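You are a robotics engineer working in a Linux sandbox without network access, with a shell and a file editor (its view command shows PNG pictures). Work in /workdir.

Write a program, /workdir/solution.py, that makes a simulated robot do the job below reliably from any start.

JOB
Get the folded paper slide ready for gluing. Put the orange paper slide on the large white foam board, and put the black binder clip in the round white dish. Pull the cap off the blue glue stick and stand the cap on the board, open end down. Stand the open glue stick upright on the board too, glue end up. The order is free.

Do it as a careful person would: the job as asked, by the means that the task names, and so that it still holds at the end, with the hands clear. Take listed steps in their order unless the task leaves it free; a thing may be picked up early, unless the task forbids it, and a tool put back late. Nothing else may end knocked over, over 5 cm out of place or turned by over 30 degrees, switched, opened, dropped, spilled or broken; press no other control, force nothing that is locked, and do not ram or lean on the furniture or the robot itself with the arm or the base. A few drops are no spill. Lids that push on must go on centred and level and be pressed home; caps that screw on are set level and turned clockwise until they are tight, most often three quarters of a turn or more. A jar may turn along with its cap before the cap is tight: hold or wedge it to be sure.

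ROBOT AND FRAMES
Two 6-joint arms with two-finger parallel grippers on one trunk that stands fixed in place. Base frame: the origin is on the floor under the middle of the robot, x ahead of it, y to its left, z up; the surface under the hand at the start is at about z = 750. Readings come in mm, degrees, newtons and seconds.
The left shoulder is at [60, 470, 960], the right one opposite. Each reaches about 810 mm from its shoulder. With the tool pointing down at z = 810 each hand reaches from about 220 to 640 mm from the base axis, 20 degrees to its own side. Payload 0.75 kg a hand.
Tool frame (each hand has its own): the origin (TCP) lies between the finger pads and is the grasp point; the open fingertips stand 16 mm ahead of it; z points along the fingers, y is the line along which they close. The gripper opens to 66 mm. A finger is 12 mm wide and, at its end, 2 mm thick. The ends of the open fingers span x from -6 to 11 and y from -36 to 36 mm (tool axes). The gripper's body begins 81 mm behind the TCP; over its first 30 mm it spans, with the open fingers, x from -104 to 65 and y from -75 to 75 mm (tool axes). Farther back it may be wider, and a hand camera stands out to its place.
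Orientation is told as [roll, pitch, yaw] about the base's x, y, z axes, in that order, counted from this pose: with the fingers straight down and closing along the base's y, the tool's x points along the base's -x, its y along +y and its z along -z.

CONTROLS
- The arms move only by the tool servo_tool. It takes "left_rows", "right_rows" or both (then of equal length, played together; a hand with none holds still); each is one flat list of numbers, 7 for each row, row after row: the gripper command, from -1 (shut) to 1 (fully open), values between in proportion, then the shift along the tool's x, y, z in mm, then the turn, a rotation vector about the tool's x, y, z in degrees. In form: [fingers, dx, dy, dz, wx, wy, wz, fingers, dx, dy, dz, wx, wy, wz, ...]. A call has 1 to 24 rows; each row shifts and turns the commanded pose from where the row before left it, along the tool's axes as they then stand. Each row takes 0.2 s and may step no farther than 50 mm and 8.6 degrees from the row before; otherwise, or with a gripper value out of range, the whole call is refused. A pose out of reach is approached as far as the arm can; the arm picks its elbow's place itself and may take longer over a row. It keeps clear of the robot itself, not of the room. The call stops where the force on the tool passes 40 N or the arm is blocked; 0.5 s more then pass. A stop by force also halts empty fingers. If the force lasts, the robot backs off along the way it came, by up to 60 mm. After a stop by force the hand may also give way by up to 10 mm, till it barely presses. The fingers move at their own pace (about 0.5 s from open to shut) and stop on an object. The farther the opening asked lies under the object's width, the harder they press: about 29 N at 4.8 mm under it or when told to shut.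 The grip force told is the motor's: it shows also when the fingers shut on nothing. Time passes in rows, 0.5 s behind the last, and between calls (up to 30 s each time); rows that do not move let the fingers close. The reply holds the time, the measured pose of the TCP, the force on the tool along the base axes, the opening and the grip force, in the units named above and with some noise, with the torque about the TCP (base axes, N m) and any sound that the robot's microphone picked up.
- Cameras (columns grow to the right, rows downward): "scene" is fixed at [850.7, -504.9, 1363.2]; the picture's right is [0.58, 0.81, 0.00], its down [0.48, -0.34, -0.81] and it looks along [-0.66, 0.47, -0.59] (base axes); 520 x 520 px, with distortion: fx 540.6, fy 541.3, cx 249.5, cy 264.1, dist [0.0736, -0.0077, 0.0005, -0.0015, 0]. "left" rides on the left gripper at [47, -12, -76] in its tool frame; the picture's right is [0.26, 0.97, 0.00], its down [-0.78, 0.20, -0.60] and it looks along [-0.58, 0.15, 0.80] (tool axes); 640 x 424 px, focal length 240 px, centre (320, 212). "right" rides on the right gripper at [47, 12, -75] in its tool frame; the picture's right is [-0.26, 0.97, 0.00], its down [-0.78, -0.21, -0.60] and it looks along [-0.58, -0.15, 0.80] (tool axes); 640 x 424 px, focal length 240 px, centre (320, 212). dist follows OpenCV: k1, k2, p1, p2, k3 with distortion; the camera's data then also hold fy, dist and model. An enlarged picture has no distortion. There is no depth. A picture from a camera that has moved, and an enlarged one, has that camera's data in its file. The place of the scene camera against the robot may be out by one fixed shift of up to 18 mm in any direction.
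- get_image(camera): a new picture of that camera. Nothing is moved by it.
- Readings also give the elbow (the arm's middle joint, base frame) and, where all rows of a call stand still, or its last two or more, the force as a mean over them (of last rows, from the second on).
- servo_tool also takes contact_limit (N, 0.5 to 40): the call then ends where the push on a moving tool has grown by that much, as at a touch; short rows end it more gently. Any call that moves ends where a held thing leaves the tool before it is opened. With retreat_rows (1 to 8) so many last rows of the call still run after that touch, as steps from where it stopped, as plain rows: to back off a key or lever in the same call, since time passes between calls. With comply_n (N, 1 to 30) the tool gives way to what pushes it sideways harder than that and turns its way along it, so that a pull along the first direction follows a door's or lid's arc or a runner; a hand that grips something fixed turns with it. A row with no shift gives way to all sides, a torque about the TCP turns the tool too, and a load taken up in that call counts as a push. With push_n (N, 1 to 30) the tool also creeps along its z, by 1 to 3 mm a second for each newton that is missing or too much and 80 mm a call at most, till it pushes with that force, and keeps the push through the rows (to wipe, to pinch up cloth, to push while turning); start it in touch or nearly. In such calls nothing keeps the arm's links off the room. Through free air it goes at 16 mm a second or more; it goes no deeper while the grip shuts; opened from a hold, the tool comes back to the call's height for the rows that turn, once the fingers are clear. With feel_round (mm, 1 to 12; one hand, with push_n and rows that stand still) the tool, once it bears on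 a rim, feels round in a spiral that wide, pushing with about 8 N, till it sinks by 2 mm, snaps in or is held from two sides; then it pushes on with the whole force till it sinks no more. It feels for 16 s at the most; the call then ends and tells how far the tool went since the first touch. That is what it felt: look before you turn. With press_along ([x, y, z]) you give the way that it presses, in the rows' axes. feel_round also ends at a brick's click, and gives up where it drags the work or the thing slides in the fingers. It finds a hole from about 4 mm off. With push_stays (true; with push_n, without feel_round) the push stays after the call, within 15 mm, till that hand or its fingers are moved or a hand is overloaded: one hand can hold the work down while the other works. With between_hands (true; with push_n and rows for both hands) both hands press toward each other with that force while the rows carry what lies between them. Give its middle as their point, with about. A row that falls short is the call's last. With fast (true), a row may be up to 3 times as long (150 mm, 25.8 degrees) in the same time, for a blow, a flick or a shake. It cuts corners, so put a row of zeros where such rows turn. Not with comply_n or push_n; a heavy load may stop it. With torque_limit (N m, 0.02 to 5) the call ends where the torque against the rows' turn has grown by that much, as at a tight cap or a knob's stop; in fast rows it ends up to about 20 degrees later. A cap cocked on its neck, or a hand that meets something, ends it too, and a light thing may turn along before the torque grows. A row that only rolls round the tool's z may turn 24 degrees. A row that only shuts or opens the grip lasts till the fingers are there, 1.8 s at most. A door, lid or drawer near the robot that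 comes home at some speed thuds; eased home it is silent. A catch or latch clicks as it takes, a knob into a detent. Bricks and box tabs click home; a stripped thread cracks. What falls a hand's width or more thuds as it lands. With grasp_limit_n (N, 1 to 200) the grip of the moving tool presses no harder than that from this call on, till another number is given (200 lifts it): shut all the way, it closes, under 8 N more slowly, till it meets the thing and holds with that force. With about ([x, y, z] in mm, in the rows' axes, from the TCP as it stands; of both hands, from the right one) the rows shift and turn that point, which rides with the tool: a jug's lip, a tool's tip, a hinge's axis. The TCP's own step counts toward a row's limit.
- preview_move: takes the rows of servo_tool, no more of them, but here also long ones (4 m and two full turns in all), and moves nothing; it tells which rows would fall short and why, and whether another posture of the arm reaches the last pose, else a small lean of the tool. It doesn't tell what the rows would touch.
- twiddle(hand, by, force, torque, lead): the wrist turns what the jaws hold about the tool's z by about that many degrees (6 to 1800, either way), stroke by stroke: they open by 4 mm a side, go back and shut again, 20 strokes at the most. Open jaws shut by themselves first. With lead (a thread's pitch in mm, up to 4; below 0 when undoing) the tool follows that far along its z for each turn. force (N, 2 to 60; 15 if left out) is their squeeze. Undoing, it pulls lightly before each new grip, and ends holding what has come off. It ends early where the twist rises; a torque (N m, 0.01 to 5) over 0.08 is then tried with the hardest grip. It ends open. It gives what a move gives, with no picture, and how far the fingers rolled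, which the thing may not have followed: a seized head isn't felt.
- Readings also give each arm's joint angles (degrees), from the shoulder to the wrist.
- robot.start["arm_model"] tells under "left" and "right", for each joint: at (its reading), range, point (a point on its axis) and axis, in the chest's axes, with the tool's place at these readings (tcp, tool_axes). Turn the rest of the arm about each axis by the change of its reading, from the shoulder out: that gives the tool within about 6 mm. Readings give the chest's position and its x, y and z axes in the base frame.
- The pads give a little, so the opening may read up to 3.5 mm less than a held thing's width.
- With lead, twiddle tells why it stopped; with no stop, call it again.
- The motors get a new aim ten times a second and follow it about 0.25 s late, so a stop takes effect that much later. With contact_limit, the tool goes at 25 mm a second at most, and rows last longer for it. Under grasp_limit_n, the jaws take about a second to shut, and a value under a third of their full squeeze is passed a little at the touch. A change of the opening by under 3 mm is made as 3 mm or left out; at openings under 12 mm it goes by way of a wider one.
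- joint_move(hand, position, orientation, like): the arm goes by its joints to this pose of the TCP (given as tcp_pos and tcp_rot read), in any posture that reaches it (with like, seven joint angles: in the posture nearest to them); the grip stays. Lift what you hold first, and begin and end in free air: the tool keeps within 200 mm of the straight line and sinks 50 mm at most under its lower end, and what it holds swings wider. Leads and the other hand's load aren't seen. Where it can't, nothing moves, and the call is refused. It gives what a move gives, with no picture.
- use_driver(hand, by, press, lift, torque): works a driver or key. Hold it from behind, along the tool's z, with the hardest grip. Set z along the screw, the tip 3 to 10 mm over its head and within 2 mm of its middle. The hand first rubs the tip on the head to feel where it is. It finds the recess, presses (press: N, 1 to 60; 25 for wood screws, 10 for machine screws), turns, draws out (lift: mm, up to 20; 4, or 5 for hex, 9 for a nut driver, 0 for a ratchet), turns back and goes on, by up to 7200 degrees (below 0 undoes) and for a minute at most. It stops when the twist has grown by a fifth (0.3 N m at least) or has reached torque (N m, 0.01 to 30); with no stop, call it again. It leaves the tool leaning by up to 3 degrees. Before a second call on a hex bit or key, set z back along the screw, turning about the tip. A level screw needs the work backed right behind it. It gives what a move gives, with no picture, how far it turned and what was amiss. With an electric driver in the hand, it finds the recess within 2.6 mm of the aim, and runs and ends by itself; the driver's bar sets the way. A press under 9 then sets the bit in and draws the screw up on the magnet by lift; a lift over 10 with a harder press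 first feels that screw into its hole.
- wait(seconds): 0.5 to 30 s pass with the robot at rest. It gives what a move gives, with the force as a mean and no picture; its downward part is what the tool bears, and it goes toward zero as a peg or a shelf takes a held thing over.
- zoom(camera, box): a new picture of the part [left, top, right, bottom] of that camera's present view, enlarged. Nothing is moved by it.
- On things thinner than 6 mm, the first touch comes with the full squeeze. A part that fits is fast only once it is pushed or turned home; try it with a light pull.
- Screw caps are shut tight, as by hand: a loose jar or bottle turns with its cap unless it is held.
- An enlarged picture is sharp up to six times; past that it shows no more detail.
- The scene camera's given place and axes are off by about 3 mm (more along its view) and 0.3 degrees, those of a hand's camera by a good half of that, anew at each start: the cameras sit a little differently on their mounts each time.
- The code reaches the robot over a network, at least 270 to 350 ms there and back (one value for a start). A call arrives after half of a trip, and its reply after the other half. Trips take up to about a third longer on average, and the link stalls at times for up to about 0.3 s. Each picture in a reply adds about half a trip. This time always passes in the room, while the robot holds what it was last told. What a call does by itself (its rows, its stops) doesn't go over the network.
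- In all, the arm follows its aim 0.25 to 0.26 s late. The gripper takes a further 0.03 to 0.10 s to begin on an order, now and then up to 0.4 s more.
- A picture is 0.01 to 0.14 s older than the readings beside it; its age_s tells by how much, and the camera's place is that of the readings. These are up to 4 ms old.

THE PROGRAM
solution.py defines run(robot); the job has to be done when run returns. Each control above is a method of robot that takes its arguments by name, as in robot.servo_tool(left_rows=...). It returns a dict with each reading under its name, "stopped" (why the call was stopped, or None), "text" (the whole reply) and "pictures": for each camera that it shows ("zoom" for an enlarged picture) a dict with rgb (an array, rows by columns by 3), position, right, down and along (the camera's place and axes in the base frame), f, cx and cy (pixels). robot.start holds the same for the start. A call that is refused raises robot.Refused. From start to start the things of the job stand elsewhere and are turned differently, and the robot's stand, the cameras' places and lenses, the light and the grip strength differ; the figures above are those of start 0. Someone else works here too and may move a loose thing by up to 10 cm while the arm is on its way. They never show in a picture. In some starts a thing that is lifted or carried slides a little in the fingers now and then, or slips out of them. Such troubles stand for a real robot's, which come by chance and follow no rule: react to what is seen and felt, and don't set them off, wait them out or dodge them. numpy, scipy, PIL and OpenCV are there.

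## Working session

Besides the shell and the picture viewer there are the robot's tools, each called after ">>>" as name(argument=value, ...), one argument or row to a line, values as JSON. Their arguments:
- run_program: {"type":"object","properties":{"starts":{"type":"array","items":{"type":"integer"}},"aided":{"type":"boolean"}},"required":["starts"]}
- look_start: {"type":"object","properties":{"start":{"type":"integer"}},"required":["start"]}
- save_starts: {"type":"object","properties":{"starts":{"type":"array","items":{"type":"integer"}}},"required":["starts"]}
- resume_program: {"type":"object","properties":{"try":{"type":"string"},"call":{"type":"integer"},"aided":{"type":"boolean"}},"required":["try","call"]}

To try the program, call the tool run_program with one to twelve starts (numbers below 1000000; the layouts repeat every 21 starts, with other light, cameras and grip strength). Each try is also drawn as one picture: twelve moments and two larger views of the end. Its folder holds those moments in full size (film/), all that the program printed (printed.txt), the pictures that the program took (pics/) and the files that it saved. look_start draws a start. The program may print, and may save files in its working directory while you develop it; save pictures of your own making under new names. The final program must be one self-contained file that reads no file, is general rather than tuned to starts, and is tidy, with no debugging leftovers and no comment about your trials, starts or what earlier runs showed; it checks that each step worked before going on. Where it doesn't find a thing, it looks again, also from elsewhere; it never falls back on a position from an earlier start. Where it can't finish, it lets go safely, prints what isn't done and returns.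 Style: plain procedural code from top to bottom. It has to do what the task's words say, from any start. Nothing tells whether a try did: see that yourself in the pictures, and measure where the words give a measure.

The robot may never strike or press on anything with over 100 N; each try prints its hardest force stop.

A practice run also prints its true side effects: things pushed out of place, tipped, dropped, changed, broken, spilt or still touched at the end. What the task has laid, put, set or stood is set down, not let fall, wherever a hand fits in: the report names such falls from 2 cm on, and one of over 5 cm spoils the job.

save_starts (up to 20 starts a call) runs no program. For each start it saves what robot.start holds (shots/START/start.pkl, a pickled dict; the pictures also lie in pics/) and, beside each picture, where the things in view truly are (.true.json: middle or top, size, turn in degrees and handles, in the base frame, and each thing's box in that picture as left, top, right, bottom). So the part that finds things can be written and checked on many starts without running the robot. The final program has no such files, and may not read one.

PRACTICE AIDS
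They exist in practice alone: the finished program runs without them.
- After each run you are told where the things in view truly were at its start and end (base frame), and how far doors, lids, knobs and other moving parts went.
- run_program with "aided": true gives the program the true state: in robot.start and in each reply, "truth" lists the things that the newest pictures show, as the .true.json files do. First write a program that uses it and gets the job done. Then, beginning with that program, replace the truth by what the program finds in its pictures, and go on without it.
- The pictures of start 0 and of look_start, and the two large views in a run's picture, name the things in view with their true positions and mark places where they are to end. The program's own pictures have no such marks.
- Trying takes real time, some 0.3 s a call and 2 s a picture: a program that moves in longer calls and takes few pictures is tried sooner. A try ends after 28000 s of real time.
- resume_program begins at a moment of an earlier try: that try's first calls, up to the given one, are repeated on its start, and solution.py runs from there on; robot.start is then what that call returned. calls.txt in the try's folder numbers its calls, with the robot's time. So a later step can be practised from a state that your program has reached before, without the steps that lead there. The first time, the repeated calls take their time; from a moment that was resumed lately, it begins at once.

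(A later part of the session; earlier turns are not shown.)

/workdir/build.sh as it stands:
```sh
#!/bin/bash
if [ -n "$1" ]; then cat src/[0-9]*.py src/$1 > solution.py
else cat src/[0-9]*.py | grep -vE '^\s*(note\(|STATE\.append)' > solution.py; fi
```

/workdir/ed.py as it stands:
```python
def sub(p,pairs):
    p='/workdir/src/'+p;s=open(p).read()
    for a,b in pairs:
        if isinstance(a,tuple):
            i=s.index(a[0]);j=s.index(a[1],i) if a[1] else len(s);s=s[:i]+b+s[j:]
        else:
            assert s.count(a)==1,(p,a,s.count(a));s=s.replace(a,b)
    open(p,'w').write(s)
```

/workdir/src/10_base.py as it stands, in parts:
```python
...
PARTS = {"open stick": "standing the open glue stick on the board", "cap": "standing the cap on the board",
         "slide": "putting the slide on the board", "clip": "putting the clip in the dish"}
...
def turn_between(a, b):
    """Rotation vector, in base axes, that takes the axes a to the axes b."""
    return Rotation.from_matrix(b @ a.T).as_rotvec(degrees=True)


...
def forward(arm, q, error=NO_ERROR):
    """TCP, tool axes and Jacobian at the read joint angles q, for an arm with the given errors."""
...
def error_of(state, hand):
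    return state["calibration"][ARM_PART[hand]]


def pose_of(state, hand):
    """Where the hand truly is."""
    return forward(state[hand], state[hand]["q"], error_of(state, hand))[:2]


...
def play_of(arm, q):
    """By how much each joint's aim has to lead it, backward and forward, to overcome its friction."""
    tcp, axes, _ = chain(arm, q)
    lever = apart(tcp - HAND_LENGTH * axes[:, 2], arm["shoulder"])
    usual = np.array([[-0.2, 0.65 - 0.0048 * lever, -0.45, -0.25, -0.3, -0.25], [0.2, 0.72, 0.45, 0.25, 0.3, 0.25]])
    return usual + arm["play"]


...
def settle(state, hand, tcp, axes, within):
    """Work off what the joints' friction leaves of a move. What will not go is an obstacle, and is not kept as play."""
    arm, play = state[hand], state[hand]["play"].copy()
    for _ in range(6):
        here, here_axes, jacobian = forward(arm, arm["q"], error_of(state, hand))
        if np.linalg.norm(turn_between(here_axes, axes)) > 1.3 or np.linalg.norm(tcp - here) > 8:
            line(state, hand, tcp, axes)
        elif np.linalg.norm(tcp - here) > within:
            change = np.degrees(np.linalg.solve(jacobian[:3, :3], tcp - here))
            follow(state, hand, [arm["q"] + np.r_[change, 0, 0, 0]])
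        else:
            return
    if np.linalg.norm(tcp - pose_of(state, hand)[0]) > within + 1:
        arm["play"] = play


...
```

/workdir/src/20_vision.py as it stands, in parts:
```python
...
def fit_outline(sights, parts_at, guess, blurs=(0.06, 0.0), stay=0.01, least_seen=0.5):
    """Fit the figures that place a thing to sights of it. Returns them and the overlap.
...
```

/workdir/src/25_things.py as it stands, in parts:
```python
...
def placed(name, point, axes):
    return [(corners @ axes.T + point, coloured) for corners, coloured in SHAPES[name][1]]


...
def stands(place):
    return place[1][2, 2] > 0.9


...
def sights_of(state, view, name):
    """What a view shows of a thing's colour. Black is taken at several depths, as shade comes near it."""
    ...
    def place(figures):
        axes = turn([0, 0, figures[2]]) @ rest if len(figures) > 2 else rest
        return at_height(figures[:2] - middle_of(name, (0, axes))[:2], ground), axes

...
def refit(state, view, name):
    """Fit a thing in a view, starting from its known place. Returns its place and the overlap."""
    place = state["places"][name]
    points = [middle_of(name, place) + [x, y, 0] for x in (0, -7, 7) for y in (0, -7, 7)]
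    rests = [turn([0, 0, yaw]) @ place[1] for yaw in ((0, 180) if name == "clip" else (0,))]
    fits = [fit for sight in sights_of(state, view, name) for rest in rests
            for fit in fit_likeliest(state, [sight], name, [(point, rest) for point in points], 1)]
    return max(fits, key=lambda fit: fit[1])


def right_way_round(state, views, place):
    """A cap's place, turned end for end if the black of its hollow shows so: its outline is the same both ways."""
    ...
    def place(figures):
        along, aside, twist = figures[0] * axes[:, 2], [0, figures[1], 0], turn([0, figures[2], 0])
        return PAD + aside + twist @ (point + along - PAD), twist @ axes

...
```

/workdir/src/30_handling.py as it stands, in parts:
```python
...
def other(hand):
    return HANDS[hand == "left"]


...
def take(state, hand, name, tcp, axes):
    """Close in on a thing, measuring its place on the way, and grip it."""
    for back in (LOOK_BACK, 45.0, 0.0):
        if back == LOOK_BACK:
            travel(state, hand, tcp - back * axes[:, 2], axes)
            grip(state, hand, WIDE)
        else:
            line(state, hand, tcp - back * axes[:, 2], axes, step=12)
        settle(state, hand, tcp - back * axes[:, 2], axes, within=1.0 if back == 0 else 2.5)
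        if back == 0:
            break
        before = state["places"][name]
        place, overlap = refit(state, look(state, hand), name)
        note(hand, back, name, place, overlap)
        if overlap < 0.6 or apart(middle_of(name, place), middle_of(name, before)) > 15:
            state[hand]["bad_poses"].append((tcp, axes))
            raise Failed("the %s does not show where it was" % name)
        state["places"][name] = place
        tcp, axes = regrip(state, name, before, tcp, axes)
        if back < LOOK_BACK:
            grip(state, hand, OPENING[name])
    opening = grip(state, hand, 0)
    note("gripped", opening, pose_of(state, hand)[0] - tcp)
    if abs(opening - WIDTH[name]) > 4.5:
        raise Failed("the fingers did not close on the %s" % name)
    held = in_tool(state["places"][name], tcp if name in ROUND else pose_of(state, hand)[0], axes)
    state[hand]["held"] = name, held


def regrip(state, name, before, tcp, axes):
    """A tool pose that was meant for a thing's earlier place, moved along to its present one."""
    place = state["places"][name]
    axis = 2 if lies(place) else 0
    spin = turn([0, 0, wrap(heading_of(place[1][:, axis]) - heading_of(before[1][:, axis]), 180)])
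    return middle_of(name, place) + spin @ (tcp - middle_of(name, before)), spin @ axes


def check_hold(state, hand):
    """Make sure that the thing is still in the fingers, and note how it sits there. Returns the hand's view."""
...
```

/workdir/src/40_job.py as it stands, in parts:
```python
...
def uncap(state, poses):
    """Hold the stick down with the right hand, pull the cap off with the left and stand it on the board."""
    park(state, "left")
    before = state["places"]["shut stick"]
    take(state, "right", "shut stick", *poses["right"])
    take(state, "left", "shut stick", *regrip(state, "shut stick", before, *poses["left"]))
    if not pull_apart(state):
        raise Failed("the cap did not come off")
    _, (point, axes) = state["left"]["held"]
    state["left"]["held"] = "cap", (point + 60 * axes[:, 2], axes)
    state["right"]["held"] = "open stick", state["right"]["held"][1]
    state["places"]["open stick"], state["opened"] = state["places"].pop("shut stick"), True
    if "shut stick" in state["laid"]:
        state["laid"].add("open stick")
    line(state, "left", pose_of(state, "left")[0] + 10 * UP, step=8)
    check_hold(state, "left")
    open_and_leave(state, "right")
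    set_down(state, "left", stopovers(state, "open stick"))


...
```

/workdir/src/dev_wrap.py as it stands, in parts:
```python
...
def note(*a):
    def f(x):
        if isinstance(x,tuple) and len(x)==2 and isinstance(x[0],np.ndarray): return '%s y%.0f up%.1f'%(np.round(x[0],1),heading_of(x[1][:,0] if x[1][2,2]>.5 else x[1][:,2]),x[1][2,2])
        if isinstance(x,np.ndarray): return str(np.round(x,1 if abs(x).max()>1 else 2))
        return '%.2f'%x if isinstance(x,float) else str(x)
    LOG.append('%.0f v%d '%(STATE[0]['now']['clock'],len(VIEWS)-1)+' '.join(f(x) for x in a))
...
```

```bash
cd /workdir && python3 - <<'E'
from ed import sub
sub('25_things.py',[('''    return max(fits, key=lambda fit: fit[1])


def right_way_round''','''    place, overlap = max(fits, key=lambda fit: fit[1])
    if name == "shut stick" and stands(place):      # in a flat view its size tells the range better than its foot does
        shift, better = fit_outline(sights_of(state, view, name), lambda guess: placed(name, place[0] + guess, place[1]),
                                    np.zeros(3))
        note("free", place[0], overlap, shift, better)
        if abs(shift[2]) < 12 and better > 0.8:
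            return (place[0] + shift, place[1]), better
    return place, overlap


def right_way_round''')])
sub('30_handling.py',[('''        note(hand, back, name, place, overlap)
''','''        note(hand, back, name, place, overlap, "other", pose_of(state, other(hand))[0])
''')])
sub('40_job.py',[('''    take(state, "left", "shut stick", *regrip(state, "shut stick", before, *poses["left"]))
''','''    note("R0", pose_of(state, "right")[0])
    take(state, "left", "shut stick", *regrip(state, "shut stick", before, *poses["left"]))
    note("R1", pose_of(state, "right")[0])
'''),('''    check_hold(state, "left")
''','''    note("R2", pose_of(state, "right")[0])
    check_hold(state, "left")
    note("R3", pose_of(state, "right")[0])
''')])
E
cat > src/dev_uncap.py <<'E'
E
cat src/dev_wrap.py > src/dev_uncap.py; cat >> src/dev_uncap.py <<'E'
del PARTS["slide"],PARTS["clip"],PARTS["cap"]
E
./build.sh dev_uncap.py; python3 -c "import solution"
```

```text
(no output)
```

>>> run_program(
  starts=[2442,669,3201,775],
)

```text
start 2442: the program ran to its end; ended at 256 s after 128 calls; force stops 0; side effects: none; picture: runs/026_start2442/film.png
truly, at the start (base frame, mm): paper slide middle [506.0, 113.0, 761.0], its own corners [[450.0, 158.0, 758.0], [435.0, 123.0, 758.0], [544.0, 82.0, 750.0], [555.0, 107.0, 750.0]], 75% lying open; foam base board top [320.0, 250.0, 755.0], turned -90.0 degrees; binder clip middle [519.0, 46.0, 758.0], turned -44.0 degrees; ramekin middle [405.0, -73.0, 773.0], turned -102.0 degrees; glue stick middle [380.0, 20.0, 791.0], turned -90.0 degrees; glue stick cap middle [380.0, 20.0, 822.0], turned -90.0 degrees; foam base board middle [320.0, 250.0, 752.0], turned -90.0 degrees; blue glue stick knob middle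 [380.0, 20.0, 756.0], turned to -0.0 degrees (shut 0.0, open 720.0); paper pool middle [618.0, 335.0, 767.0], turned -80.0 degrees; black binder clip upper wire middle [524.0, 41.0, 766.0], turned to -0.0 degrees (shut 0.0, open 160.0); paper swim ring middle [543.0, -52.0, 750.0], its own corners [[532.0, -41.0, 750.0], [532.0, -63.0, 750.0], [554.0, -63.0, 750.0], [554.0, -41.0, 750.0]], 100% lying open; black binder clip jaw middle [518.0, 47.0, 758.0], turned to -0.0 degrees (shut 0.0, open 38.0); paper air bed middle [546.0, -48.0, 750.0], its own corners [[530.0, -43.0, 750.0], [536.0, -62.0, 750.0], [566.0, -51.0, 750.0], [560.0, -33.0, 750.0]], 100% lying open; paper swim ring middle [435.0, -265.0, 750.0], its own corners [[424.0, -254.0, 750.0], [424.0, -276.0, 750.0], [446.0, -276.0, 750.0], [446.0, -254.0, 750.0]], 100% lying open; craft paper sheet middle [512.0, 535.0, 750.0], its own corners [[411.0, 614.0, 750.0], [403.0, 467.0, 750.0], [613.0, 456.0, 750.0], [621.0, 603.0, 750.0]], 100% lying open; wooden parasol stand middle [500.0, -295.0, 763.0], turned -90.0 degrees
truly, at the end (base frame, mm): paper slide middle [506.0, 113.0, 761.0], its own corners [[450.0, 158.0, 758.0], [435.0, 123.0, 758.0], [544.0, 82.0, 750.0], [555.0, 107.0, 750.0]], 75% lying open; foam base board top [320.0, 250.0, 755.0], turned -90.0 degrees; ramekin middle [405.0, -73.0, 773.0], turned -102.0 degrees; glue stick middle [322.0, 169.0, 796.0], turned -88.0 degrees; foam base board middle [320.0, 250.0, 752.0], turned -90.0 degrees; paper swim ring middle [430.0, -335.0, 750.0], its own corners [[419.0, -324.0, 750.0], [419.0, -346.0, 750.0], [441.0, -346.0, 750.0], [441.0, -324.0, 750.0]], 100% lying open; glue stick cap middle [321.0, 221.0, 766.0], turned -89.0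 degrees; blue glue stick glue middle [322.0, 169.0, 805.0], slid to -0.0 (shut 0.0, open 8.0); paper swim ring middle [435.0, -265.0, 750.0], its own corners [[424.0, -254.0, 750.0], [424.0, -276.0, 750.0], [446.0, -276.0, 750.0], [446.0, -254.0, 750.0]], 100% lying open; craft paper sheet middle [512.0, 535.0, 750.0], its own corners [[411.0, 614.0, 750.0], [403.0, 467.0, 750.0], [613.0, 456.0, 750.0], [621.0, 603.0, 750.0]], 100% lying open; blue glue stick knob middle [322.0, 169.0, 761.0], turned to 0.0 degrees (shut 0.0, open 720.0); wooden parasol stand middle [500.0, -295.0, 763.0], turned -90.0 degrees; hot glue rod middle [647.0, -452.0, 868.0], slid to 0.0 (shut 0.0, open 45.0); glue gun switch middle [653.0, -491.0, 889.0], slid to 0.0 (shut 0.0, open 8.0); paper pool middle [618.0, 335.0, 767.0], turned -80.0 degrees; hot glue gun middle [660.0, -540.0, 818.0], turned -82.0 degrees
truly, parts that move: blue glue stick knob turns from 0 (shut) to 720 (open) degrees: -0 at the start, -0 to -0 on the way, 0 at the end; black binder clip upper wire turns from 0 (shut) to 160 (open) degrees: -0 at the start, -0 to -0 on the way, -0 at the end; black binder clip jaw turns from 0 (shut) to 38 (open) degrees: -0 at the start, -0 to -0 on the way, -0 at the end; black binder clip lower wire turns from 0 (shut) to 160 (open) degrees: -0 at the start, -0 to -0 on the way, -0 at the end; glue gun switch slides from 0 (shut) to 8 (open) mm: 0 at the start, 0 to 0 on the way, 0 at the end; hot glue rod slides from 0 (shut) to 45 (open) mm: 0 at the start, 0 to 0 on the way, 0 at the end; glue gun trigger slides from 0 (shut) to 10 (open) mm: -0 at the start, -0 to -0 on the way, -0 at the end; blue glue stick glue slides from 0 (shut) to 8 (open) mm: 0 at the start, 0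 to 0 on the way, -0 at the end
all done

start 669: the program ran to its end; ended at 271 s after 130 calls; force stops 0; side effects: none; picture: runs/026_start669/film.png
truly, at the start (base frame, mm): paper slide middle [506.0, 63.0, 761.0], its own corners [[450.0, 108.0, 758.0], [435.0, 73.0, 758.0], [544.0, 32.0, 750.0], [555.0, 57.0, 750.0]], 75% lying open; foam base board top [320.0, 200.0, 755.0], turned -90.0 degrees; binder clip middle [539.0, 0.0, 758.0], turned 22.0 degrees; ramekin middle [382.0, -182.0, 773.0], turned -102.0 degrees; glue stick middle [380.0, -30.0, 791.0], turned -90.0 degrees; foam base board middle [320.0, 200.0, 752.0], turned -90.0 degrees; glue stick cap middle [380.0, -30.0, 822.0], turned -90.0 degrees; blue glue stick knob middle [380.0, -30.0, 756.0], turned to -0.0 degrees (shut 0.0, open 720.0); black binder clip upper wire middle [545.0, 2.0, 766.0], turned to -0.0 degrees (shut 0.0, open 160.0); black binder clip jaw middle [537.0, -1.0, 758.0], turned to -0.0 degrees (shut 0.0, open 38.0); black binder clip lower wire middle [550.0, 4.0, 751.0], turned to -0.0 degrees (shut 0.0, open 160.0); paper pool middle [618.0, 285.0, 767.0], turned -80.0 degrees; paper air bed middle [546.0, -98.0, 750.0], its own corners [[530.0, -93.0, 750.0], [536.0, -112.0, 750.0], [566.0, -101.0, 750.0], [560.0, -83.0, 750.0]], 100% lying open; paper swim ring middle [543.0, -102.0, 750.0], its own corners [[532.0, -91.0, 750.0], [532.0, -113.0, 750.0], [554.0, -113.0, 750.0], [554.0, -91.0, 750.0]], 100% lying open; coloured pencil middle [711.0, 101.0, 753.0], turned 3.0 degrees; coloured pencil middle [712.0, 94.0, 753.0], turned 3.0 degrees
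truly, at the end (base frame, mm): paper slide middle [506.0, 63.0, 761.0], its own corners [[450.0, 108.0, 758.0], [435.0, 73.0, 758.0], [544.0, 32.0, 750.0], [555.0, 57.0, 750.0]], 75% lying open; foam base board top [321.0, 200.0, 755.0], turned -90.0 degrees; binder clip middle [539.0, 0.0, 758.0], turned 22.0 degrees; ramekin middle [382.0, -182.0, 773.0], turned -102.0 degrees; glue stick middle [323.0, 116.0, 796.0], turned -68.0 degrees; paper swim ring middle [430.0, -385.0, 750.0], its own corners [[419.0, -374.0, 750.0], [419.0, -396.0, 750.0], [441.0, -396.0, 750.0], [441.0, -374.0, 750.0]], 100% lying open; paper swim ring middle [435.0, -315.0, 750.0], its own corners [[424.0, -304.0, 750.0], [424.0, -326.0, 750.0], [446.0, -326.0, 750.0], [446.0, -304.0, 750.0]], 100% lying open; wooden parasol stand middle [500.0, -345.0, 763.0], turned -90.0 degrees; craft paper sheet middle [512.0, 485.0, 750.0], its own corners [[411.0, 564.0, 750.0], [403.0, 417.0, 750.0], [613.0, 406.0, 750.0], [621.0, 553.0, 750.0]], 100% lying open; foam base board middle [321.0, 200.0, 752.0], turned -90.0 degrees; glue stick cap middle [320.0, 170.0, 766.0], turned -70.0 degrees; blue glue stick glue middle [323.0, 116.0, 805.0], slid to 0.0 (shut 0.0, open 8.0); hot glue rod middle [647.0, -502.0, 868.0], slid to 0.0 (shut 0.0, open 45.0); blue glue stick knob middle [323.0, 116.0, 761.0], turned to 0.3 degrees (shut 0.0, open 720.0); glue gun switch middle [653.0, -541.0, 889.0], slid to 0.0 (shut 0.0, open 8.0); craft paper sheet middle [515.0, 655.0, 750.0], its own corners [[408.0, 725.0, 751.0], [413.0, 577.0, 750.0], [623.0, 585.0, 750.0], [617.0, 733.0, 750.0]], 100% lying open
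truly, parts that move: blue glue stick knob turns from 0 (shut) to 720 (open) degrees: -0 at the start, -0 to 0.4 on the way, 0.3 at the end; black binder clip upper wire turns from 0 (shut) to 160 (open) degrees: -0 at the start, -0 to -0 on the way, -0 at the end; black binder clip jaw turns from 0 (shut) to 38 (open) degrees: -0 at the start, -0 to -0 on the way, -0 at the end; black binder clip lower wire turns from 0 (shut) to 160 (open) degrees: -0 at the start, -0 to -0 on the way, -0 at the end; hot glue rod slides from 0 (shut) to 45 (open) mm: 0 at the start, 0 to 0 on the way, 0 at the end; glue gun switch slides from 0 (shut) to 8 (open) mm: 0 at the start, 0 to 0 on the way, 0 at the end; glue gun trigger slides from 0 (shut) to 10 (open) mm: -0 at the start, -0 to -0 on the way, -0 at the end; blue glue stick glue slides from 0 (shut) to 8 (open) mm: 0 at the start, 0 to 0 on the way, 0 at the end
all done

start 3201: the program ran to its end; ended at 259 s after 135 calls; force stops 0; side effects: none; picture: runs/026_start3201/film.png
truly, at the start (base frame, mm): paper slide middle [506.0, 113.0, 761.0], its own corners [[450.0, 158.0, 758.0], [435.0, 123.0, 758.0], [544.0, 82.0, 750.0], [555.0, 107.0, 750.0]], 75% lying open; foam base board top [320.0, 250.0, 755.0], turned -90.0 degrees; binder clip middle [515.0, 36.0, 758.0], turned -33.0 degrees; ramekin middle [285.0, -251.0, 773.0], turned -163.0 degrees; glue stick middle [380.0, 20.0, 791.0], turned -90.0 degrees; glue stick cap middle [380.0, 20.0, 822.0], turned -90.0 degrees; blue glue stick knob middle [380.0, 20.0, 756.0], turned to -0.0 degrees (shut 0.0, open 720.0); foam base board middle [320.0, 250.0, 752.0], turned -90.0 degrees; paper swim ring middle [435.0, -265.0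, 750.0], its own corners [[424.0, -254.0, 750.0], [424.0, -276.0, 750.0], [446.0, -276.0, 750.0], [446.0, -254.0, 750.0]], 100% lying open; paper swim ring middle [543.0, -52.0, 750.0], its own corners [[532.0, -41.0, 750.0], [532.0, -63.0, 750.0], [554.0, -63.0, 750.0], [554.0, -41.0, 750.0]], 100% lying open; black binder clip upper wire middle [520.0, 32.0, 766.0], turned to -0.0 degrees (shut 0.0, open 160.0); paper air bed middle [546.0, -48.0, 750.0], its own corners [[530.0, -43.0, 750.0], [536.0, -62.0, 750.0], [566.0, -51.0, 750.0], [560.0, -33.0, 750.0]], 100% lying open; black binder clip jaw middle [513.0, 37.0, 758.0], turned to -0.0 degrees (shut 0.0, open 38.0); wooden parasol stand middle [500.0, -295.0, 763.0], turned -90.0 degrees; black binder clip lower wire middle [525.0, 29.0, 751.0], turned to -0.0 degrees (shut 0.0, open 160.0); paper swim ring middle [430.0, -335.0, 750.0], its own corners [[419.0, -324.0, 750.0], [419.0, -346.0, 750.0], [441.0, -346.0, 750.0], [441.0, -324.0, 750.0]], 100% lying open
truly, at the end (base frame, mm): paper slide middle [506.0, 113.0, 761.0], its own corners [[450.0, 158.0, 758.0], [435.0, 123.0, 758.0], [544.0, 82.0, 750.0], [555.0, 107.0, 750.0]], 75% lying open; foam base board top [321.0, 250.0, 755.0], turned -90.0 degrees; binder clip middle [515.0, 36.0, 758.0], turned -33.0 degrees; ramekin middle [285.0, -251.0, 773.0], turned -163.0 degrees; glue stick middle [325.0, 168.0, 796.0], turned -85.0 degrees; paper swim ring middle [430.0, -335.0, 750.0], its own corners [[419.0, -324.0, 750.0], [419.0, -346.0, 750.0], [441.0, -346.0, 750.0], [441.0, -324.0, 750.0]], 100% lying open; foam base board middle [321.0, 250.0, 752.0], turned -90.0 degrees; glue stick cap middle [323.0, 219.0, 766.0], turned -90.0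 degrees; blue glue stick glue middle [325.0, 168.0, 805.0], slid to 0.0 (shut 0.0, open 8.0); paper swim ring middle [435.0, -265.0, 750.0], its own corners [[424.0, -254.0, 750.0], [424.0, -276.0, 750.0], [446.0, -276.0, 750.0], [446.0, -254.0, 750.0]], 100% lying open; craft paper sheet middle [512.0, 535.0, 750.0], its own corners [[411.0, 614.0, 750.0], [403.0, 467.0, 750.0], [613.0, 455.0, 750.0], [621.0, 603.0, 750.0]], 100% lying open; wooden parasol stand middle [500.0, -295.0, 763.0], turned -90.0 degrees; blue glue stick knob middle [325.0, 168.0, 761.0], turned to 0.4 degrees (shut 0.0, open 720.0); hot glue rod middle [647.0, -452.0, 868.0], slid to 0.0 (shut 0.0, open 45.0); glue gun switch middle [653.0, -491.0, 889.0], slid to 0.0 (shut 0.0, open 8.0); paper pool middle [619.0, 335.0, 767.0], turned -80.0 degrees
truly, parts that move: blue glue stick knob turns from 0 (shut) to 720 (open) degrees: -0 at the start, -0 to 0.4 on the way, 0.4 at the end; black binder clip upper wire turns from 0 (shut) to 160 (open) degrees: -0 at the start, -0 to -0 on the way, -0 at the end; black binder clip jaw turns from 0 (shut) to 38 (open) degrees: -0 at the start, -0 to -0 on the way, -0 at the end; black binder clip lower wire turns from 0 (shut) to 160 (open) degrees: -0 at the start, -0 to -0 on the way, -0 at the end; hot glue rod slides from 0 (shut) to 45 (open) mm: 0 at the start, 0 to 0 on the way, 0 at the end; glue gun switch slides from 0 (shut) to 8 (open) mm: 0 at the start, 0 to 0 on the way, 0 at the end; glue gun trigger slides from 0 (shut) to 10 (open) mm: -0 at the start, -0 to -0 on the way, -0 at the end; blue glue stick glue slides from 0 (shut) to 8 (open) mm: 0 at the start, 0 to 0 on the way, 0 at the end
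all done

start 775: the program ran to its end; ended at 261 s after 138 calls; force stops 0; side effects: none; picture: runs/026_start775/film.png
truly, at the start (base frame, mm): paper slide middle [506.0, 13.0, 761.0], its own corners [[450.0, 58.0, 758.0], [435.0, 23.0, 758.0], [544.0, -18.0, 750.0], [555.0, 7.0, 750.0]], 75% lying open; foam base board top [320.0, 150.0, 755.0], turned -90.0 degrees; binder clip middle [468.0, -43.0, 758.0], turned -10.0 degrees; ramekin middle [344.0, -171.0, 773.0], turned -81.0 degrees; glue stick middle [380.0, -80.0, 791.0], turned -90.0 degrees; glue stick cap middle [380.0, -80.0, 822.0], turned -90.0 degrees; foam base board middle [320.0, 150.0, 752.0], turned -90.0 degrees; blue glue stick knob middle [380.0, -80.0, 756.0], turned to -0.0 degrees (shut 0.0, open 720.0); black binder clip upper wire middle [474.0, -44.0, 766.0], turned to -0.0 degrees (shut 0.0, open 160.0); black binder clip jaw middle [466.0, -43.0, 758.0], turned to -0.0 degrees (shut 0.0, open 38.0); paper swim ring middle [543.0, -152.0, 750.0], its own corners [[532.0, -141.0, 750.0], [532.0, -163.0, 750.0], [554.0, -163.0, 750.0], [554.0, -141.0, 750.0]], 100% lying open; paper air bed middle [546.0, -148.0, 750.0], its own corners [[530.0, -143.0, 750.0], [536.0, -162.0, 750.0], [566.0, -151.0, 750.0], [560.0, -133.0, 750.0]], 100% lying open; paper swim ring middle [435.0, -365.0, 750.0], its own corners [[424.0, -354.0, 750.0], [424.0, -376.0, 750.0], [446.0, -376.0, 750.0], [446.0, -354.0, 750.0]], 100% lying open; paper parasol middle [612.0, -176.0, 774.0], turned -75.0 degrees; paper swim ring middle [430.0, -435.0, 750.0], its own corners [[419.0, -424.0, 750.0], [419.0, -446.0, 750.0], [441.0, -446.0, 750.0], [441.0, -424.0, 750.0]],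 100% lying open; paper pool middle [619.0, 235.0, 767.0], turned -80.0 degrees
truly, at the end (base frame, mm): paper slide middle [506.0, 13.0, 761.0], its own corners [[450.0, 58.0, 758.0], [435.0, 23.0, 758.0], [544.0, -18.0, 750.0], [555.0, 7.0, 750.0]], 75% lying open; foam base board top [322.0, 148.0, 755.0], turned -90.0 degrees; binder clip middle [468.0, -43.0, 758.0], turned -10.0 degrees; ramekin middle [344.0, -171.0, 773.0], turned -81.0 degrees; glue stick middle [328.0, 64.0, 796.0], turned -89.0 degrees; paper swim ring middle [430.0, -435.0, 750.0], its own corners [[419.0, -424.0, 750.0], [419.0, -446.0, 750.0], [441.0, -446.0, 750.0], [441.0, -424.0, 750.0]], 100% lying open; paper swim ring middle [435.0, -365.0, 750.0], its own corners [[424.0, -354.0, 750.0], [424.0, -376.0, 750.0], [446.0, -376.0, 750.0], [446.0, -354.0, 750.0]], 100% lying open; wooden parasol stand middle [500.0, -395.0, 763.0], turned -90.0 degrees; craft paper sheet middle [512.0, 435.0, 750.0], its own corners [[411.0, 514.0, 750.0], [403.0, 367.0, 750.0], [613.0, 355.0, 750.0], [621.0, 503.0, 750.0]], 100% lying open; foam base board middle [322.0, 148.0, 752.0], turned -90.0 degrees; craft paper sheet middle [515.0, 605.0, 750.0], its own corners [[408.0, 675.0, 751.0], [413.0, 527.0, 750.0], [623.0, 535.0, 750.0], [617.0, 682.0, 750.0]], 100% lying open; glue stick cap middle [321.0, 122.0, 766.0], turned -88.0 degrees; hot glue rod middle [647.0, -552.0, 868.0], slid to 0.0 (shut 0.0, open 45.0); blue glue stick glue middle [328.0, 64.0, 805.0], slid to 0.0 (shut 0.0, open 8.0); glue gun switch middle [653.0, -591.0, 889.0], slid to 0.0 (shut 0.0, open 8.0); blue glue stick knob middle [328.0, 64.0, 761.0], turned to 0.1 degrees (shut 0.0, open 720.0)
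truly, parts that move: blue glue stick knob turns from 0 (shut) to 720 (open) degrees: -0 at the start, -0 to 0.1 on the way, 0.1 at the end; black binder clip upper wire turns from 0 (shut) to 160 (open) degrees: -0 at the start, -0 to -0 on the way, -0 at the end; black binder clip jaw turns from 0 (shut) to 38 (open) degrees: -0 at the start, -0 to -0 on the way, -0 at the end; black binder clip lower wire turns from 0 (shut) to 160 (open) degrees: -0 at the start, -0 to -0 on the way, -0 at the end; hot glue rod slides from 0 (shut) to 45 (open) mm: 0 at the start, 0 to 0 on the way, 0 at the end; glue gun switch slides from 0 (shut) to 8 (open) mm: 0 at the start, 0 to 0 on the way, 0 at the end; blue glue stick glue slides from 0 (shut) to 8 (open) mm: 0 at the start, 0 to 0 on the way, 0 at the end
all done
```

```bash
cd /workdir; for d in runs/026_*; do echo $d; awk '/right 110.00 shut stick/{n=NR} {a[NR]=$0} END{for(i=n-2;i<=NR;i++) print a[i]}' $d/log.txt | cut -c1-130 | head -42 | grep -v "^[0-9]* v[0-9]* ('\|both\|hollow"; done
```

```text
runs/026_start2442
123 v17 free [323.9 169.8 755. ] 0.92 [ 0.1  1.3 -0.6] 0.91
123 v17 right 110.00 shut stick [324.  171.2 754.4] y0 up1.0 0.91 other [276.9 439.6 998.1]
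126 v18 unmatched
126 v18 free [323.6 170.7 755. ] 0.94 [ 0.05  0.38 -0.17] 0.95
126 v18 right 45.00 shut stick [323.6 171.  754.8] y0 up1.0 0.95 other [276.5 439.6 998. ]
133 v18 gripped 18.80 [-0.34  0.05 -0.91]
133 v18 R0 [323.3 166.  793.8]
140 v19 free [324.1 170.3 755. ] 0.94 [-0.   -0.12 -0.1 ] 0.94
140 v19 left 110.00 shut stick [324.1 170.2 754.9] y0 up1.0 0.94 other [323.8 166.7 794. ]
143 v20 free [323.9 170.6 755. ] 0.94 [-0.02  0.18  0.12] 0.94
143 v20 left 45.00 shut stick [323.9 170.8 755.1] y0 up1.0 0.94 other [323.9 166.9 793.7]
153 v20 gripped 19.90 [-0.94 -0.04  0.22]
153 v20 R1 [323.4 167.5 793.3]
154 v20 6 -0.19 [5.8, -1.7, -6.0] [-8.5, -13.0, 11.9]
155 v20 9 -0.04 [1.6, -0.5, -7.2] [2.6, 2.8, 9.4]
157 v20 12 -0.07 [2.4, -1.5, -8.2] [-3.4, -5.2, 16.4]
158 v20 15 5.16 [-1.1, 1.8, -10.0] [0.7, -2.8, 17.2]
159 v20 18 7.65 [0.4, 2.3, -9.9] [1.0, -2.4, 17.5]
160 v20 21 9.63 [1.1, 1.0, -10.5] [1.8, -3.9, 17.0]
162 v20 24 16.04 [-2.0, 0.7, -8.9] [-0.4, -1.1, 16.5]
165 v20 R2 [324.8 167.2 793.1]
165 v21 held cap [-0.77  0.    0.54] [-0.  -3.6 -0. ] 0.78
165 v21 R3 [324.8 167.2 793.1]
178 v21 carry cap [322.5 221.7 750. ] y0 up1.0 [-0.   -0.66 -0.75]
180 v22 held cap [1.2 0.  1.3] [ 0.    0.02 -0.  ] 0.85
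182 v23 held cap [-0.11  0.   -0.26] [-0.    0.31  0.  ] 0.34
182 v23 bare 0.00
187 v24 held cap [-0.4   0.   -0.66] [ 0.    0.48 -0.  ] 0.83
190 v24 down [ 1.1  0.3 -0.3]
190 v25 held cap [0.3 0.  1.5] [-0.  -2.7  0. ] 0.90
255 v33 PRINT all done
runs/026_start3201
120 v17 unmatched
120 v17 free [316.4 185.7 755. ] 0.82 [ -0.3 -10.6   4.5] 0.92
120 v17 right 110.00 shut stick [316.1 175.1 759.5] y0 up1.0 0.92 other [ 275.7  441.  1000.2]
126 v18 unmatched
126 v18 free [317.2 183.5 755. ] 0.74 [-0.9 -8.7  3.9] 0.93
126 v18 right 45.00 shut stick [316.3 174.8 758.9] y0 up1.0 0.93 other [ 275.2  441.2 1000.1]
142 v18 gripped 18.70 [-0.5 -2.1 -7. ]
142 v18 R0 [315.8 167.6 791.8]
148 v19 free [321.7 172.3 755. ] 0.93 [ 0.04 -0.29 -0.24] 0.93
148 v19 left 110.00 shut stick [321.8 172.  754.8] y0 up1.0 0.93 other [315.7 168.  791.7]
151 v20 free [321.7 172.5 755. ] 0.94 [ 0.02 -0.19 -0.19] 0.94
151 v20 left 45.00 shut stick [321.7 172.3 754.8] y0 up1.0 0.94 other [316.  168.4 791.6]
157 v20 gripped 19.80 [-0.1 -1.1 -0.5]
157 v20 R1 [316.6 167.9 791.6]
158 v20 6 0.07 [-6.0, 6.3, -2.1] [-4.2, -10.1, 12.8]
160 v20 9 0.26 [-8.5, 6.8, -4.1] [-0.1, -2.5, 13.9]
161 v20 12 0.43 [-9.5, 7.7, -4.7] [2.3, 3.6, 12.2]
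162 v20 15 1.27 [-8.5, 5.1, -6.6] [5.9, 5.5, 14.0]
163 v20 18 5.97 [-5.5, 5.6, -8.6] [0.6, -0.7, 18.8]
164 v20 21 7.03 [-3.5, 5.8, -7.3] [-3.9, -9.3, 21.7]
166 v20 24 8.42 [-3.8, 3.5, -13.5] [-4.1, -8.7, 21.5]
167 v20 27 11.43 [-5.1, 5.2, -9.2] [-2.3, -9.8, 20.9]
168 v20 30 13.42 [-0.2, 3.9, -10.8] [2.3, -0.6, 20.9]
169 v20 33 21.99 [2.1, 1.2, -9.3] [1.9, -0.2, 18.3]
172 v20 R2 [318.1 166.8 787.8]
172 v21 held cap [-2.   0.  -0.8] [ 0.  -3.7  0. ] 0.82
172 v21 R3 [318.1 166.8 787.8]
185 v21 carry cap [318.7 222.3 750. ] y0 up1.0 [ 0.   -0.66 -0.75]
187 v22 held cap [1.4 0.  1.5] [ 0.    0.39 -0.  ] 0.92
189 v23 held cap [ 0.12  0.   -0.56] [-0.   1.8  0. ] 0.55
189 v23 bare 0.00
194 v24 held cap [-0.31  0.   -0.96] [0.  1.7 0. ] 0.78
197 v24 down [ 0.9 -2.   0.2]
197 v25 held cap [-0.   0.   1.3] [-0.  -3.4  0. ] 0.79
259 v33 PRINT all done
runs/026_start669
131 v17 unmatched
131 v17 free [321.8 116.1 755. ] 0.92 [ 0.05  0.67 -0.3 ] 0.91
131 v17 right 110.00 shut stick [321.9 116.7 754.7] y0 up1.0 0.91 other [277.6 440.3 997.6]
134 v18 unmatched
134 v18 free [321.7 115.9 755. ] 0.94 [-0.05 -0.43  0.22] 0.95
134 v18 right 45.00 shut stick [321.6 115.4 755.2] y0 up1.0 0.95 other [277.4 440.1 997.5]
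140 v18 gripped 18.50 [ 0.25  0.32 -0.92]
140 v18 R0 [321.9 110.7 794.2]
146 v19 unmatched
146 v19 free [323.6 118.  755. ] 0.93 [ 0.04 -0.56 -0.52] 0.93
146 v19 left 110.00 shut stick [323.6 117.4 754.5] y0 up1.0 0.93 other [321.8 111.2 794.1]
149 v20 free [322.4 116.2 755. ] 0.94 [-0.03  0.27  0.25] 0.94
149 v20 left 45.00 shut stick [322.4 116.5 755.2] y0 up1.0 0.94 other [321.5 111.3 793.8]
155 v20 gripped 19.50 [ 0.79 -0.91  0.73]
155 v20 R1 [321.7 111.5 793.7]
156 v20 6 -0.39 [-3.0, 5.6, -1.2] [1.9, -0.3, 8.2]
158 v20 9 -0.38 [-4.5, 4.5, -6.2] [-4.0, -7.1, 13.4]
159 v20 12 -0.39 [-8.7, 8.5, -8.3] [0.0, -2.4, 13.6]
160 v20 15 -0.30 [-3.5, 4.4, -10.5] [-2.4, -6.2, 18.2]
161 v20 18 -0.30 [-1.1, 3.5, -12.8] [2.1, 0.2, 20.7]
163 v20 21 4.48 [-0.5, 3.5, -9.4] [-0.5, -3.2, 23.1]
164 v20 24 7.20 [-4.3, 5.1, -11.3] [-0.2, -4.0, 22.7]
165 v20 27 9.80 [-2.0, 4.4, -10.9] [0.2, -4.9, 23.4]
166 v20 30 20.70 [1.7, 1.0, -8.1] [-0.9, -3.2, 20.5]
170 v20 R2 [324.1 110.8 793.1]
170 v21 held cap [-1.2  0.   0. ] [ 0.  -3.4 -0. ] 0.75
170 v21 R3 [324.1 110.8 793.1]
183 v21 carry cap [322.8 168.4 750. ] y0 up1.0 [-0.   -0.66 -0.75]
185 v22 held cap [1.6 0.  2. ] [ 0.   -0.37 -0.  ] 0.93
187 v23 held cap [-0.13  0.   -0.33] [0.   0.42 0.  ] 0.35
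187 v23 bare 0.00
191 v24 held cap [-0.41  0.   -0.76] [ 0.    0.69 -0.  ] 0.83
194 v24 down [ 0.9 -1.   0.5]
194 v25 held cap [0.16 0.   0.76] [-0.  -1.3 -0. ] 0.95
250 v32 unmatched
271 v33 PRINT all done
runs/026_start775
122 v17 unmatched
122 v17 free [325.6  67.  755. ] 0.90 [ 0.2  3.5 -1.6] 0.94
122 v17 right 110.00 shut stick [325.8  70.5 753.4] y0 up1.0 0.94 other [278.4 440.5 997.6]
126 v18 unmatched
126 v18 free [325.7  67.8 755. ] 0.88 [ 0.2  2.5 -1.3] 0.96
126 v18 right 45.00 shut stick [325.9  70.3 753.7] y0 up1.0 0.96 other [278.1 440.6 997.7]
139 v18 gripped 18.70 [0.2 1.6 0.6]
139 v18 R0 [326.1  66.9 794.2]
145 v19 free [329.  70. 755.] 0.91 [ 0.06 -0.82 -0.66] 0.91
145 v19 left 110.00 shut stick [329.   69.1 754.3] y0 up1.0 0.91 other [326.9  67.3 794. ]
148 v20 free [328.9  70.  755. ] 0.93 [ 0.02 -0.03 -0.04] 0.92
148 v20 left 45.00 shut stick [328.9  70.  755. ] y0 up1.0 0.92 other [327.3  67.2 793.9]
154 v20 gripped 19.80 [ 1.3 -2.1 -0.1]
154 v20 R1 [329.8  66.4 793.8]
156 v20 6 0.17 [-3.7, 4.1, -0.6] [2.9, 2.7, 7.6]
157 v20 9 -0.04 [-3.1, 5.5, -2.9] [0.1, -1.0, 11.3]
158 v20 12 -0.06 [-1.7, 3.4, -5.3] [3.3, 4.1, 14.3]
159 v20 15 2.27 [-2.7, 4.6, -7.2] [2.9, -0.6, 17.0]
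161 v20 18 3.11 [-2.6, 3.5, -10.0] [-1.1, -4.6, 21.7]
162 v20 21 5.39 [-2.7, 3.1, -10.3] [-1.3, -5.1, 20.0]
163 v20 24 6.83 [0.7, 0.8, -10.8] [0.7, -4.4, 20.9]
164 v20 27 18.02 [0.2, -0.7, -8.0] [0.4, -3.0, 18.8]
167 v20 R2 [331.2  65.5 793.3]
167 v21 held cap [-3.3  0.  -1.1] [ 0.  -7.5  0. ] 0.78
167 v21 R3 [331.2  65.5 793.3]
181 v21 carry cap [324.1 122.7 750. ] y0 up1.0 [-0.   -0.61 -0.79]
182 v22 held cap [2.5 0.  3.4] [ 0.   -0.51  0.  ] 0.94
185 v23 held cap [-0.36  0.   -0.41] [ 0.   -0.15  0.  ] 0.20
185 v23 bare 0.00
188 v24 held cap [-1.4  0.  -2.1] [-0.    0.36  0.  ] 0.73
191 v24 down [ 1.5 -2.1  3.2]
191 v25 held cap [0.6 0.  2. ] [-0.  -2.5  0. ] 0.91
261 v33 PRINT all done
```

```bash
cd /workdir && python3 - <<'E'
from ed import sub
sub('10_base.py',[('''        here, here_axes, jacobian = forward(arm, arm["q"], error_of(state, hand))
''','''        here, here_axes, jacobian = forward(arm, arm["q"], error_of(state, hand))
        note("settle", hand, here - tcp, turn_between(axes, here_axes), "lead", np.round(arm["aim"] - arm["q"], 2).tolist(), np.round(play_of(arm, arm["q"])[:, 1:3], 2).tolist())
''')])
E
./build.sh dev_uncap.py; python3 -c "import solution"; grep -n "servo\|get_image" runs/026_start3201/calls.txt | sed -n 55,72p | cut -c1-60
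```

```text
63:63 119.9 s servo_tool
64:64 120.2 s get_image
65:65 125.7 s servo_tool
66:66 125.9 s get_image
67:67 130.8 s servo_tool
68:68 132.7 s servo_tool
69:69 133.9 s servo_tool
70:70 135.1 s servo_tool
71:71 136.3 s servo_tool
72:72 137.6 s servo_tool
73:73 138.8 s servo_tool
74:74 140.0 s servo_tool
75:75 141.7 s servo_tool
76:76 146.1 s servo_tool
77:77 147.5 s servo_tool
78:78 147.9 s get_image
79:79 150.7 s servo_tool
80:80 151.0 s get_image
```

>>> run_program(
  starts=[3201],
)

```text
start 3201: the program ran to its end; ended at 252 s after 127 calls; force stops 0; side effects: none; picture: runs/027_start3201/film.png
truly, at the start (base frame, mm): paper slide middle [506.0, 113.0, 761.0], its own corners [[450.0, 158.0, 758.0], [435.0, 123.0, 758.0], [544.0, 82.0, 750.0], [555.0, 107.0, 750.0]], 75% lying open; foam base board top [320.0, 250.0, 755.0], turned -90.0 degrees; binder clip middle [515.0, 36.0, 758.0], turned -33.0 degrees; ramekin middle [285.0, -251.0, 773.0], turned -163.0 degrees; glue stick middle [380.0, 20.0, 791.0], turned -90.0 degrees; glue stick cap middle [380.0, 20.0, 822.0], turned -90.0 degrees; blue glue stick knob middle [380.0, 20.0, 756.0], turned to -0.0 degrees (shut 0.0, open 720.0); foam base board middle [320.0, 250.0, 752.0], turned -90.0 degrees; paper swim ring middle [435.0, -265.0, 750.0], its own corners [[424.0, -254.0, 750.0], [424.0, -276.0, 750.0], [446.0, -276.0, 750.0], [446.0, -254.0, 750.0]], 100% lying open; paper swim ring middle [543.0, -52.0, 750.0], its own corners [[532.0, -41.0, 750.0], [532.0, -63.0, 750.0], [554.0, -63.0, 750.0], [554.0, -41.0, 750.0]], 100% lying open; black binder clip upper wire middle [520.0, 32.0, 766.0], turned to -0.0 degrees (shut 0.0, open 160.0); paper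 air bed middle [546.0, -48.0, 750.0], its own corners [[530.0, -43.0, 750.0], [536.0, -62.0, 750.0], [566.0, -51.0, 750.0], [560.0, -33.0, 750.0]], 100% lying open; black binder clip jaw middle [513.0, 37.0, 758.0], turned to -0.0 degrees (shut 0.0, open 38.0); wooden parasol stand middle [500.0, -295.0, 763.0], turned -90.0 degrees; black binder clip lower wire middle [525.0, 29.0, 751.0], turned to -0.0 degrees (shut 0.0, open 160.0); paper swim ring middle [430.0, -335.0, 750.0], its own corners [[419.0, -324.0, 750.0], [419.0, -346.0, 750.0], [441.0, -346.0, 750.0], [441.0, -324.0, 750.0]], 100% lying open
truly, at the end (base frame, mm): paper slide middle [506.0, 113.0, 761.0], its own corners [[450.0, 158.0, 758.0], [435.0, 123.0, 758.0], [544.0, 82.0, 750.0], [555.0, 107.0, 750.0]], 75% lying open; foam base board top [320.0, 250.0, 755.0], turned -90.0 degrees; binder clip middle [515.0, 36.0, 758.0], turned -33.0 degrees; ramekin middle [285.0, -251.0, 773.0], turned -163.0 degrees; glue stick middle [321.0, 172.0, 796.0], turned -87.0 degrees; paper swim ring middle [430.0, -335.0, 750.0], its own corners [[419.0, -324.0, 750.0], [419.0, -346.0, 750.0], [441.0, -346.0, 750.0], [441.0, -324.0, 750.0]], 100% lying open; foam base board middle [320.0, 250.0, 752.0], turned -90.0 degrees; glue stick cap middle [321.0, 219.0, 766.0], turned -89.0 degrees; blue glue stick glue middle [321.0, 172.0, 805.0], slid to 0.0 (shut 0.0, open 8.0); paper swim ring middle [435.0, -265.0, 750.0], its own corners [[424.0, -254.0, 750.0], [424.0, -276.0, 750.0], [446.0, -276.0, 750.0], [446.0, -254.0, 750.0]], 100% lying open; craft paper sheet middle [512.0, 535.0, 750.0], its own corners [[411.0, 614.0, 750.0], [403.0, 467.0, 750.0], [613.0, 455.0, 750.0], [621.0, 603.0, 750.0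]], 100% lying open; wooden parasol stand middle [500.0, -295.0, 763.0], turned -90.0 degrees; blue glue stick knob middle [321.0, 172.0, 761.0], turned to 0.1 degrees (shut 0.0, open 720.0); hot glue rod middle [647.0, -452.0, 868.0], slid to 0.0 (shut 0.0, open 45.0); glue gun switch middle [653.0, -491.0, 889.0], slid to 0.0 (shut 0.0, open 8.0); hot glue gun middle [660.0, -540.0, 818.0], turned -82.0 degrees
truly, parts that move: blue glue stick knob turns from 0 (shut) to 720 (open) degrees: -0 at the start, -0 to 0.1 on the way, 0.1 at the end; black binder clip upper wire turns from 0 (shut) to 160 (open) degrees: -0 at the start, -0 to -0 on the way, -0 at the end; black binder clip jaw turns from 0 (shut) to 38 (open) degrees: -0 at the start, -0 to -0 on the way, -0 at the end; black binder clip lower wire turns from 0 (shut) to 160 (open) degrees: -0 at the start, -0 to -0 on the way, -0 at the end; hot glue rod slides from 0 (shut) to 45 (open) mm: 0 at the start, 0 to 0 on the way, 0 at the end; glue gun switch slides from 0 (shut) to 8 (open) mm: 0 at the start, 0 to 0 on the way, 0 at the end; glue gun trigger slides from 0 (shut) to 10 (open) mm: -0 at the start, -0 to -0 on the way, -0 at the end; blue glue stick glue slides from 0 (shut) to 8 (open) mm: 0 at the start, 0 to 0 on the way, 0 at the end
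all done
```

```bash
cd /workdir && d=runs/027_start3201; awk '/right 110.00 shut stick/{n=NR} {a[NR]=$0} END{for(i=n-4;i<=NR;i++) print a[i]}' $d/log.txt | cut -c1-190 | head -32
```

```text
121 v16 settle right [0.2 2.5 2.6] [ 0.49 -0.16  0.18] lead [-0.18, 0.57, 0.75, 0.33, 0.25, -0.2] [[-1.71, -0.22], [0.61, 0.62]]
122 v16 settle right [ 0.02  0.02 -0.43] [ 0.1  -0.04  0.15] lead [-0.15, 0.55, 0.65, 0.39, 0.26, -0.09] [[-1.7, -0.21], [0.61, 0.64]]
122 v17 unmatched
122 v17 free [314.6 187.9 755. ] 0.81 [ -0.4 -11.2   4.5] 0.93
122 v17 right 110.00 shut stick [314.2 176.8 759.5] y0 up1.0 0.93 other [278.6 440.2 999.2]
128 v17 settle right [-0.  -2.   0.8] [-0.35  0.08  0.12] lead [0.21, 0.97, -0.54, 0.93, -0.16, -0.71] [[-1.83, -0.39], [0.81, 0.56]]
128 v18 unmatched
128 v18 free [314.7 184.9 755. ] 0.74 [-0.7 -8.8  3.9] 0.93
128 v18 right 45.00 shut stick [313.9 176.2 758.9] y0 up1.0 0.93 other [278.2 440.4 999.2]
134 v18 settle right [ 1.3 -1.5 -1.1] [-0.12 -0.28  0.11] lead [0.32, 0.83, -0.61, 0.1, -0.14, 0.42] [[-1.98, -0.51], [0.82, 0.5]]
136 v18 settle right [ 0.25 -0.22 -0.86] [-0.13 -0.33  0.13] lead [0.23, 0.74, -0.47, 0.44, -0.0, 0.0] [[-1.99, -0.49], [0.82, 0.51]]
137 v18 gripped 18.70 [ 0.06  0.72 -0.91]
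137 v18 R0 [314.  171.8 797.9]
143 v18 settle left [-1.1  2.3 -1.4] [0.4  0.2  0.03] lead [0.45, 1.04, -0.05, -0.01, -0.29, 0.23] [[-0.8, -0.97], [1.03, 0.08]]
144 v18 settle left [0.59 0.16 0.6 ] [-0.   -0.22 -0.04] lead [0.51, 1.1, -1.1, -0.48, -0.26, 0.55] [[-0.79, -1.04], [1.07, 0.05]]
144 v19 free [319.4 174.1 755. ] 0.93 [ 0.02 -0.25 -0.24] 0.93
144 v19 left 110.00 shut stick [319.4 173.8 754.8] y0 up1.0 0.93 other [313.8 172.4 797.7]
148 v19 settle left [-0.1 -1.1  2.3] [-0.32 -0.16 -0.01] lead [0.33, 1.37, -1.05, -0.47, -0.38, 0.31] [[-0.82, -1.05], [1.24, 0.05]]
149 v19 settle left [ 0.7 -1.3  1.4] [-0.33 -0.16 -0.01] lead [0.4, 1.32, -0.92, -0.59, -0.37, 0.52] [[-0.8, -1.05], [1.28, 0.05]]
149 v20 free [319.2 174.5 755. ] 0.94 [ 0.01 -0.05 -0.06] 0.95
149 v20 left 45.00 shut stick [319.2 174.5 754.9] y0 up1.0 0.95 other [313.8 172.6 797.9]
153 v20 settle left [ 1.3 -0.7  0.4] [-0.22  0.   -0.16] lead [0.49, 1.08, -0.71, -0.23, -0.64, 0.32] [[-0.93, -0.86], [1.17, 0.13]]
154 v20 settle left [ 0.58  0.5  -0.17] [ 0.08 -0.14 -0.12] lead [0.45, -0.83, 0.1, -0.16, -0.32, 0.37] [[-0.87, -0.87], [1.19, 0.11]]
156 v20 gripped 19.80 [-1.2  0.5 -0.3]
156 v20 R1 [313.8 173.  797.9]
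158 v20 6 0.37 [1.2, 1.3, -8.2] [3.1, 4.7, 6.3]
159 v20 9 0.49 [6.2, -2.9, -12.5] [-3.2, -7.1, 15.2]
160 v20 12 0.49 [7.3, -1.9, -9.8] [-0.4, -5.8, 17.1]
162 v20 15 6.11 [-2.3, 4.3, -10.7] [4.1, 3.8, 15.8]
163 v20 18 8.37 [-2.4, 3.8, -11.1] [3.2, 2.2, 17.2]
164 v20 21 15.07 [-0.2, -0.4, -9.6] [2.9, 2.4, 14.5]
167 v20 R2 [314.6 172.5 796.8]
```

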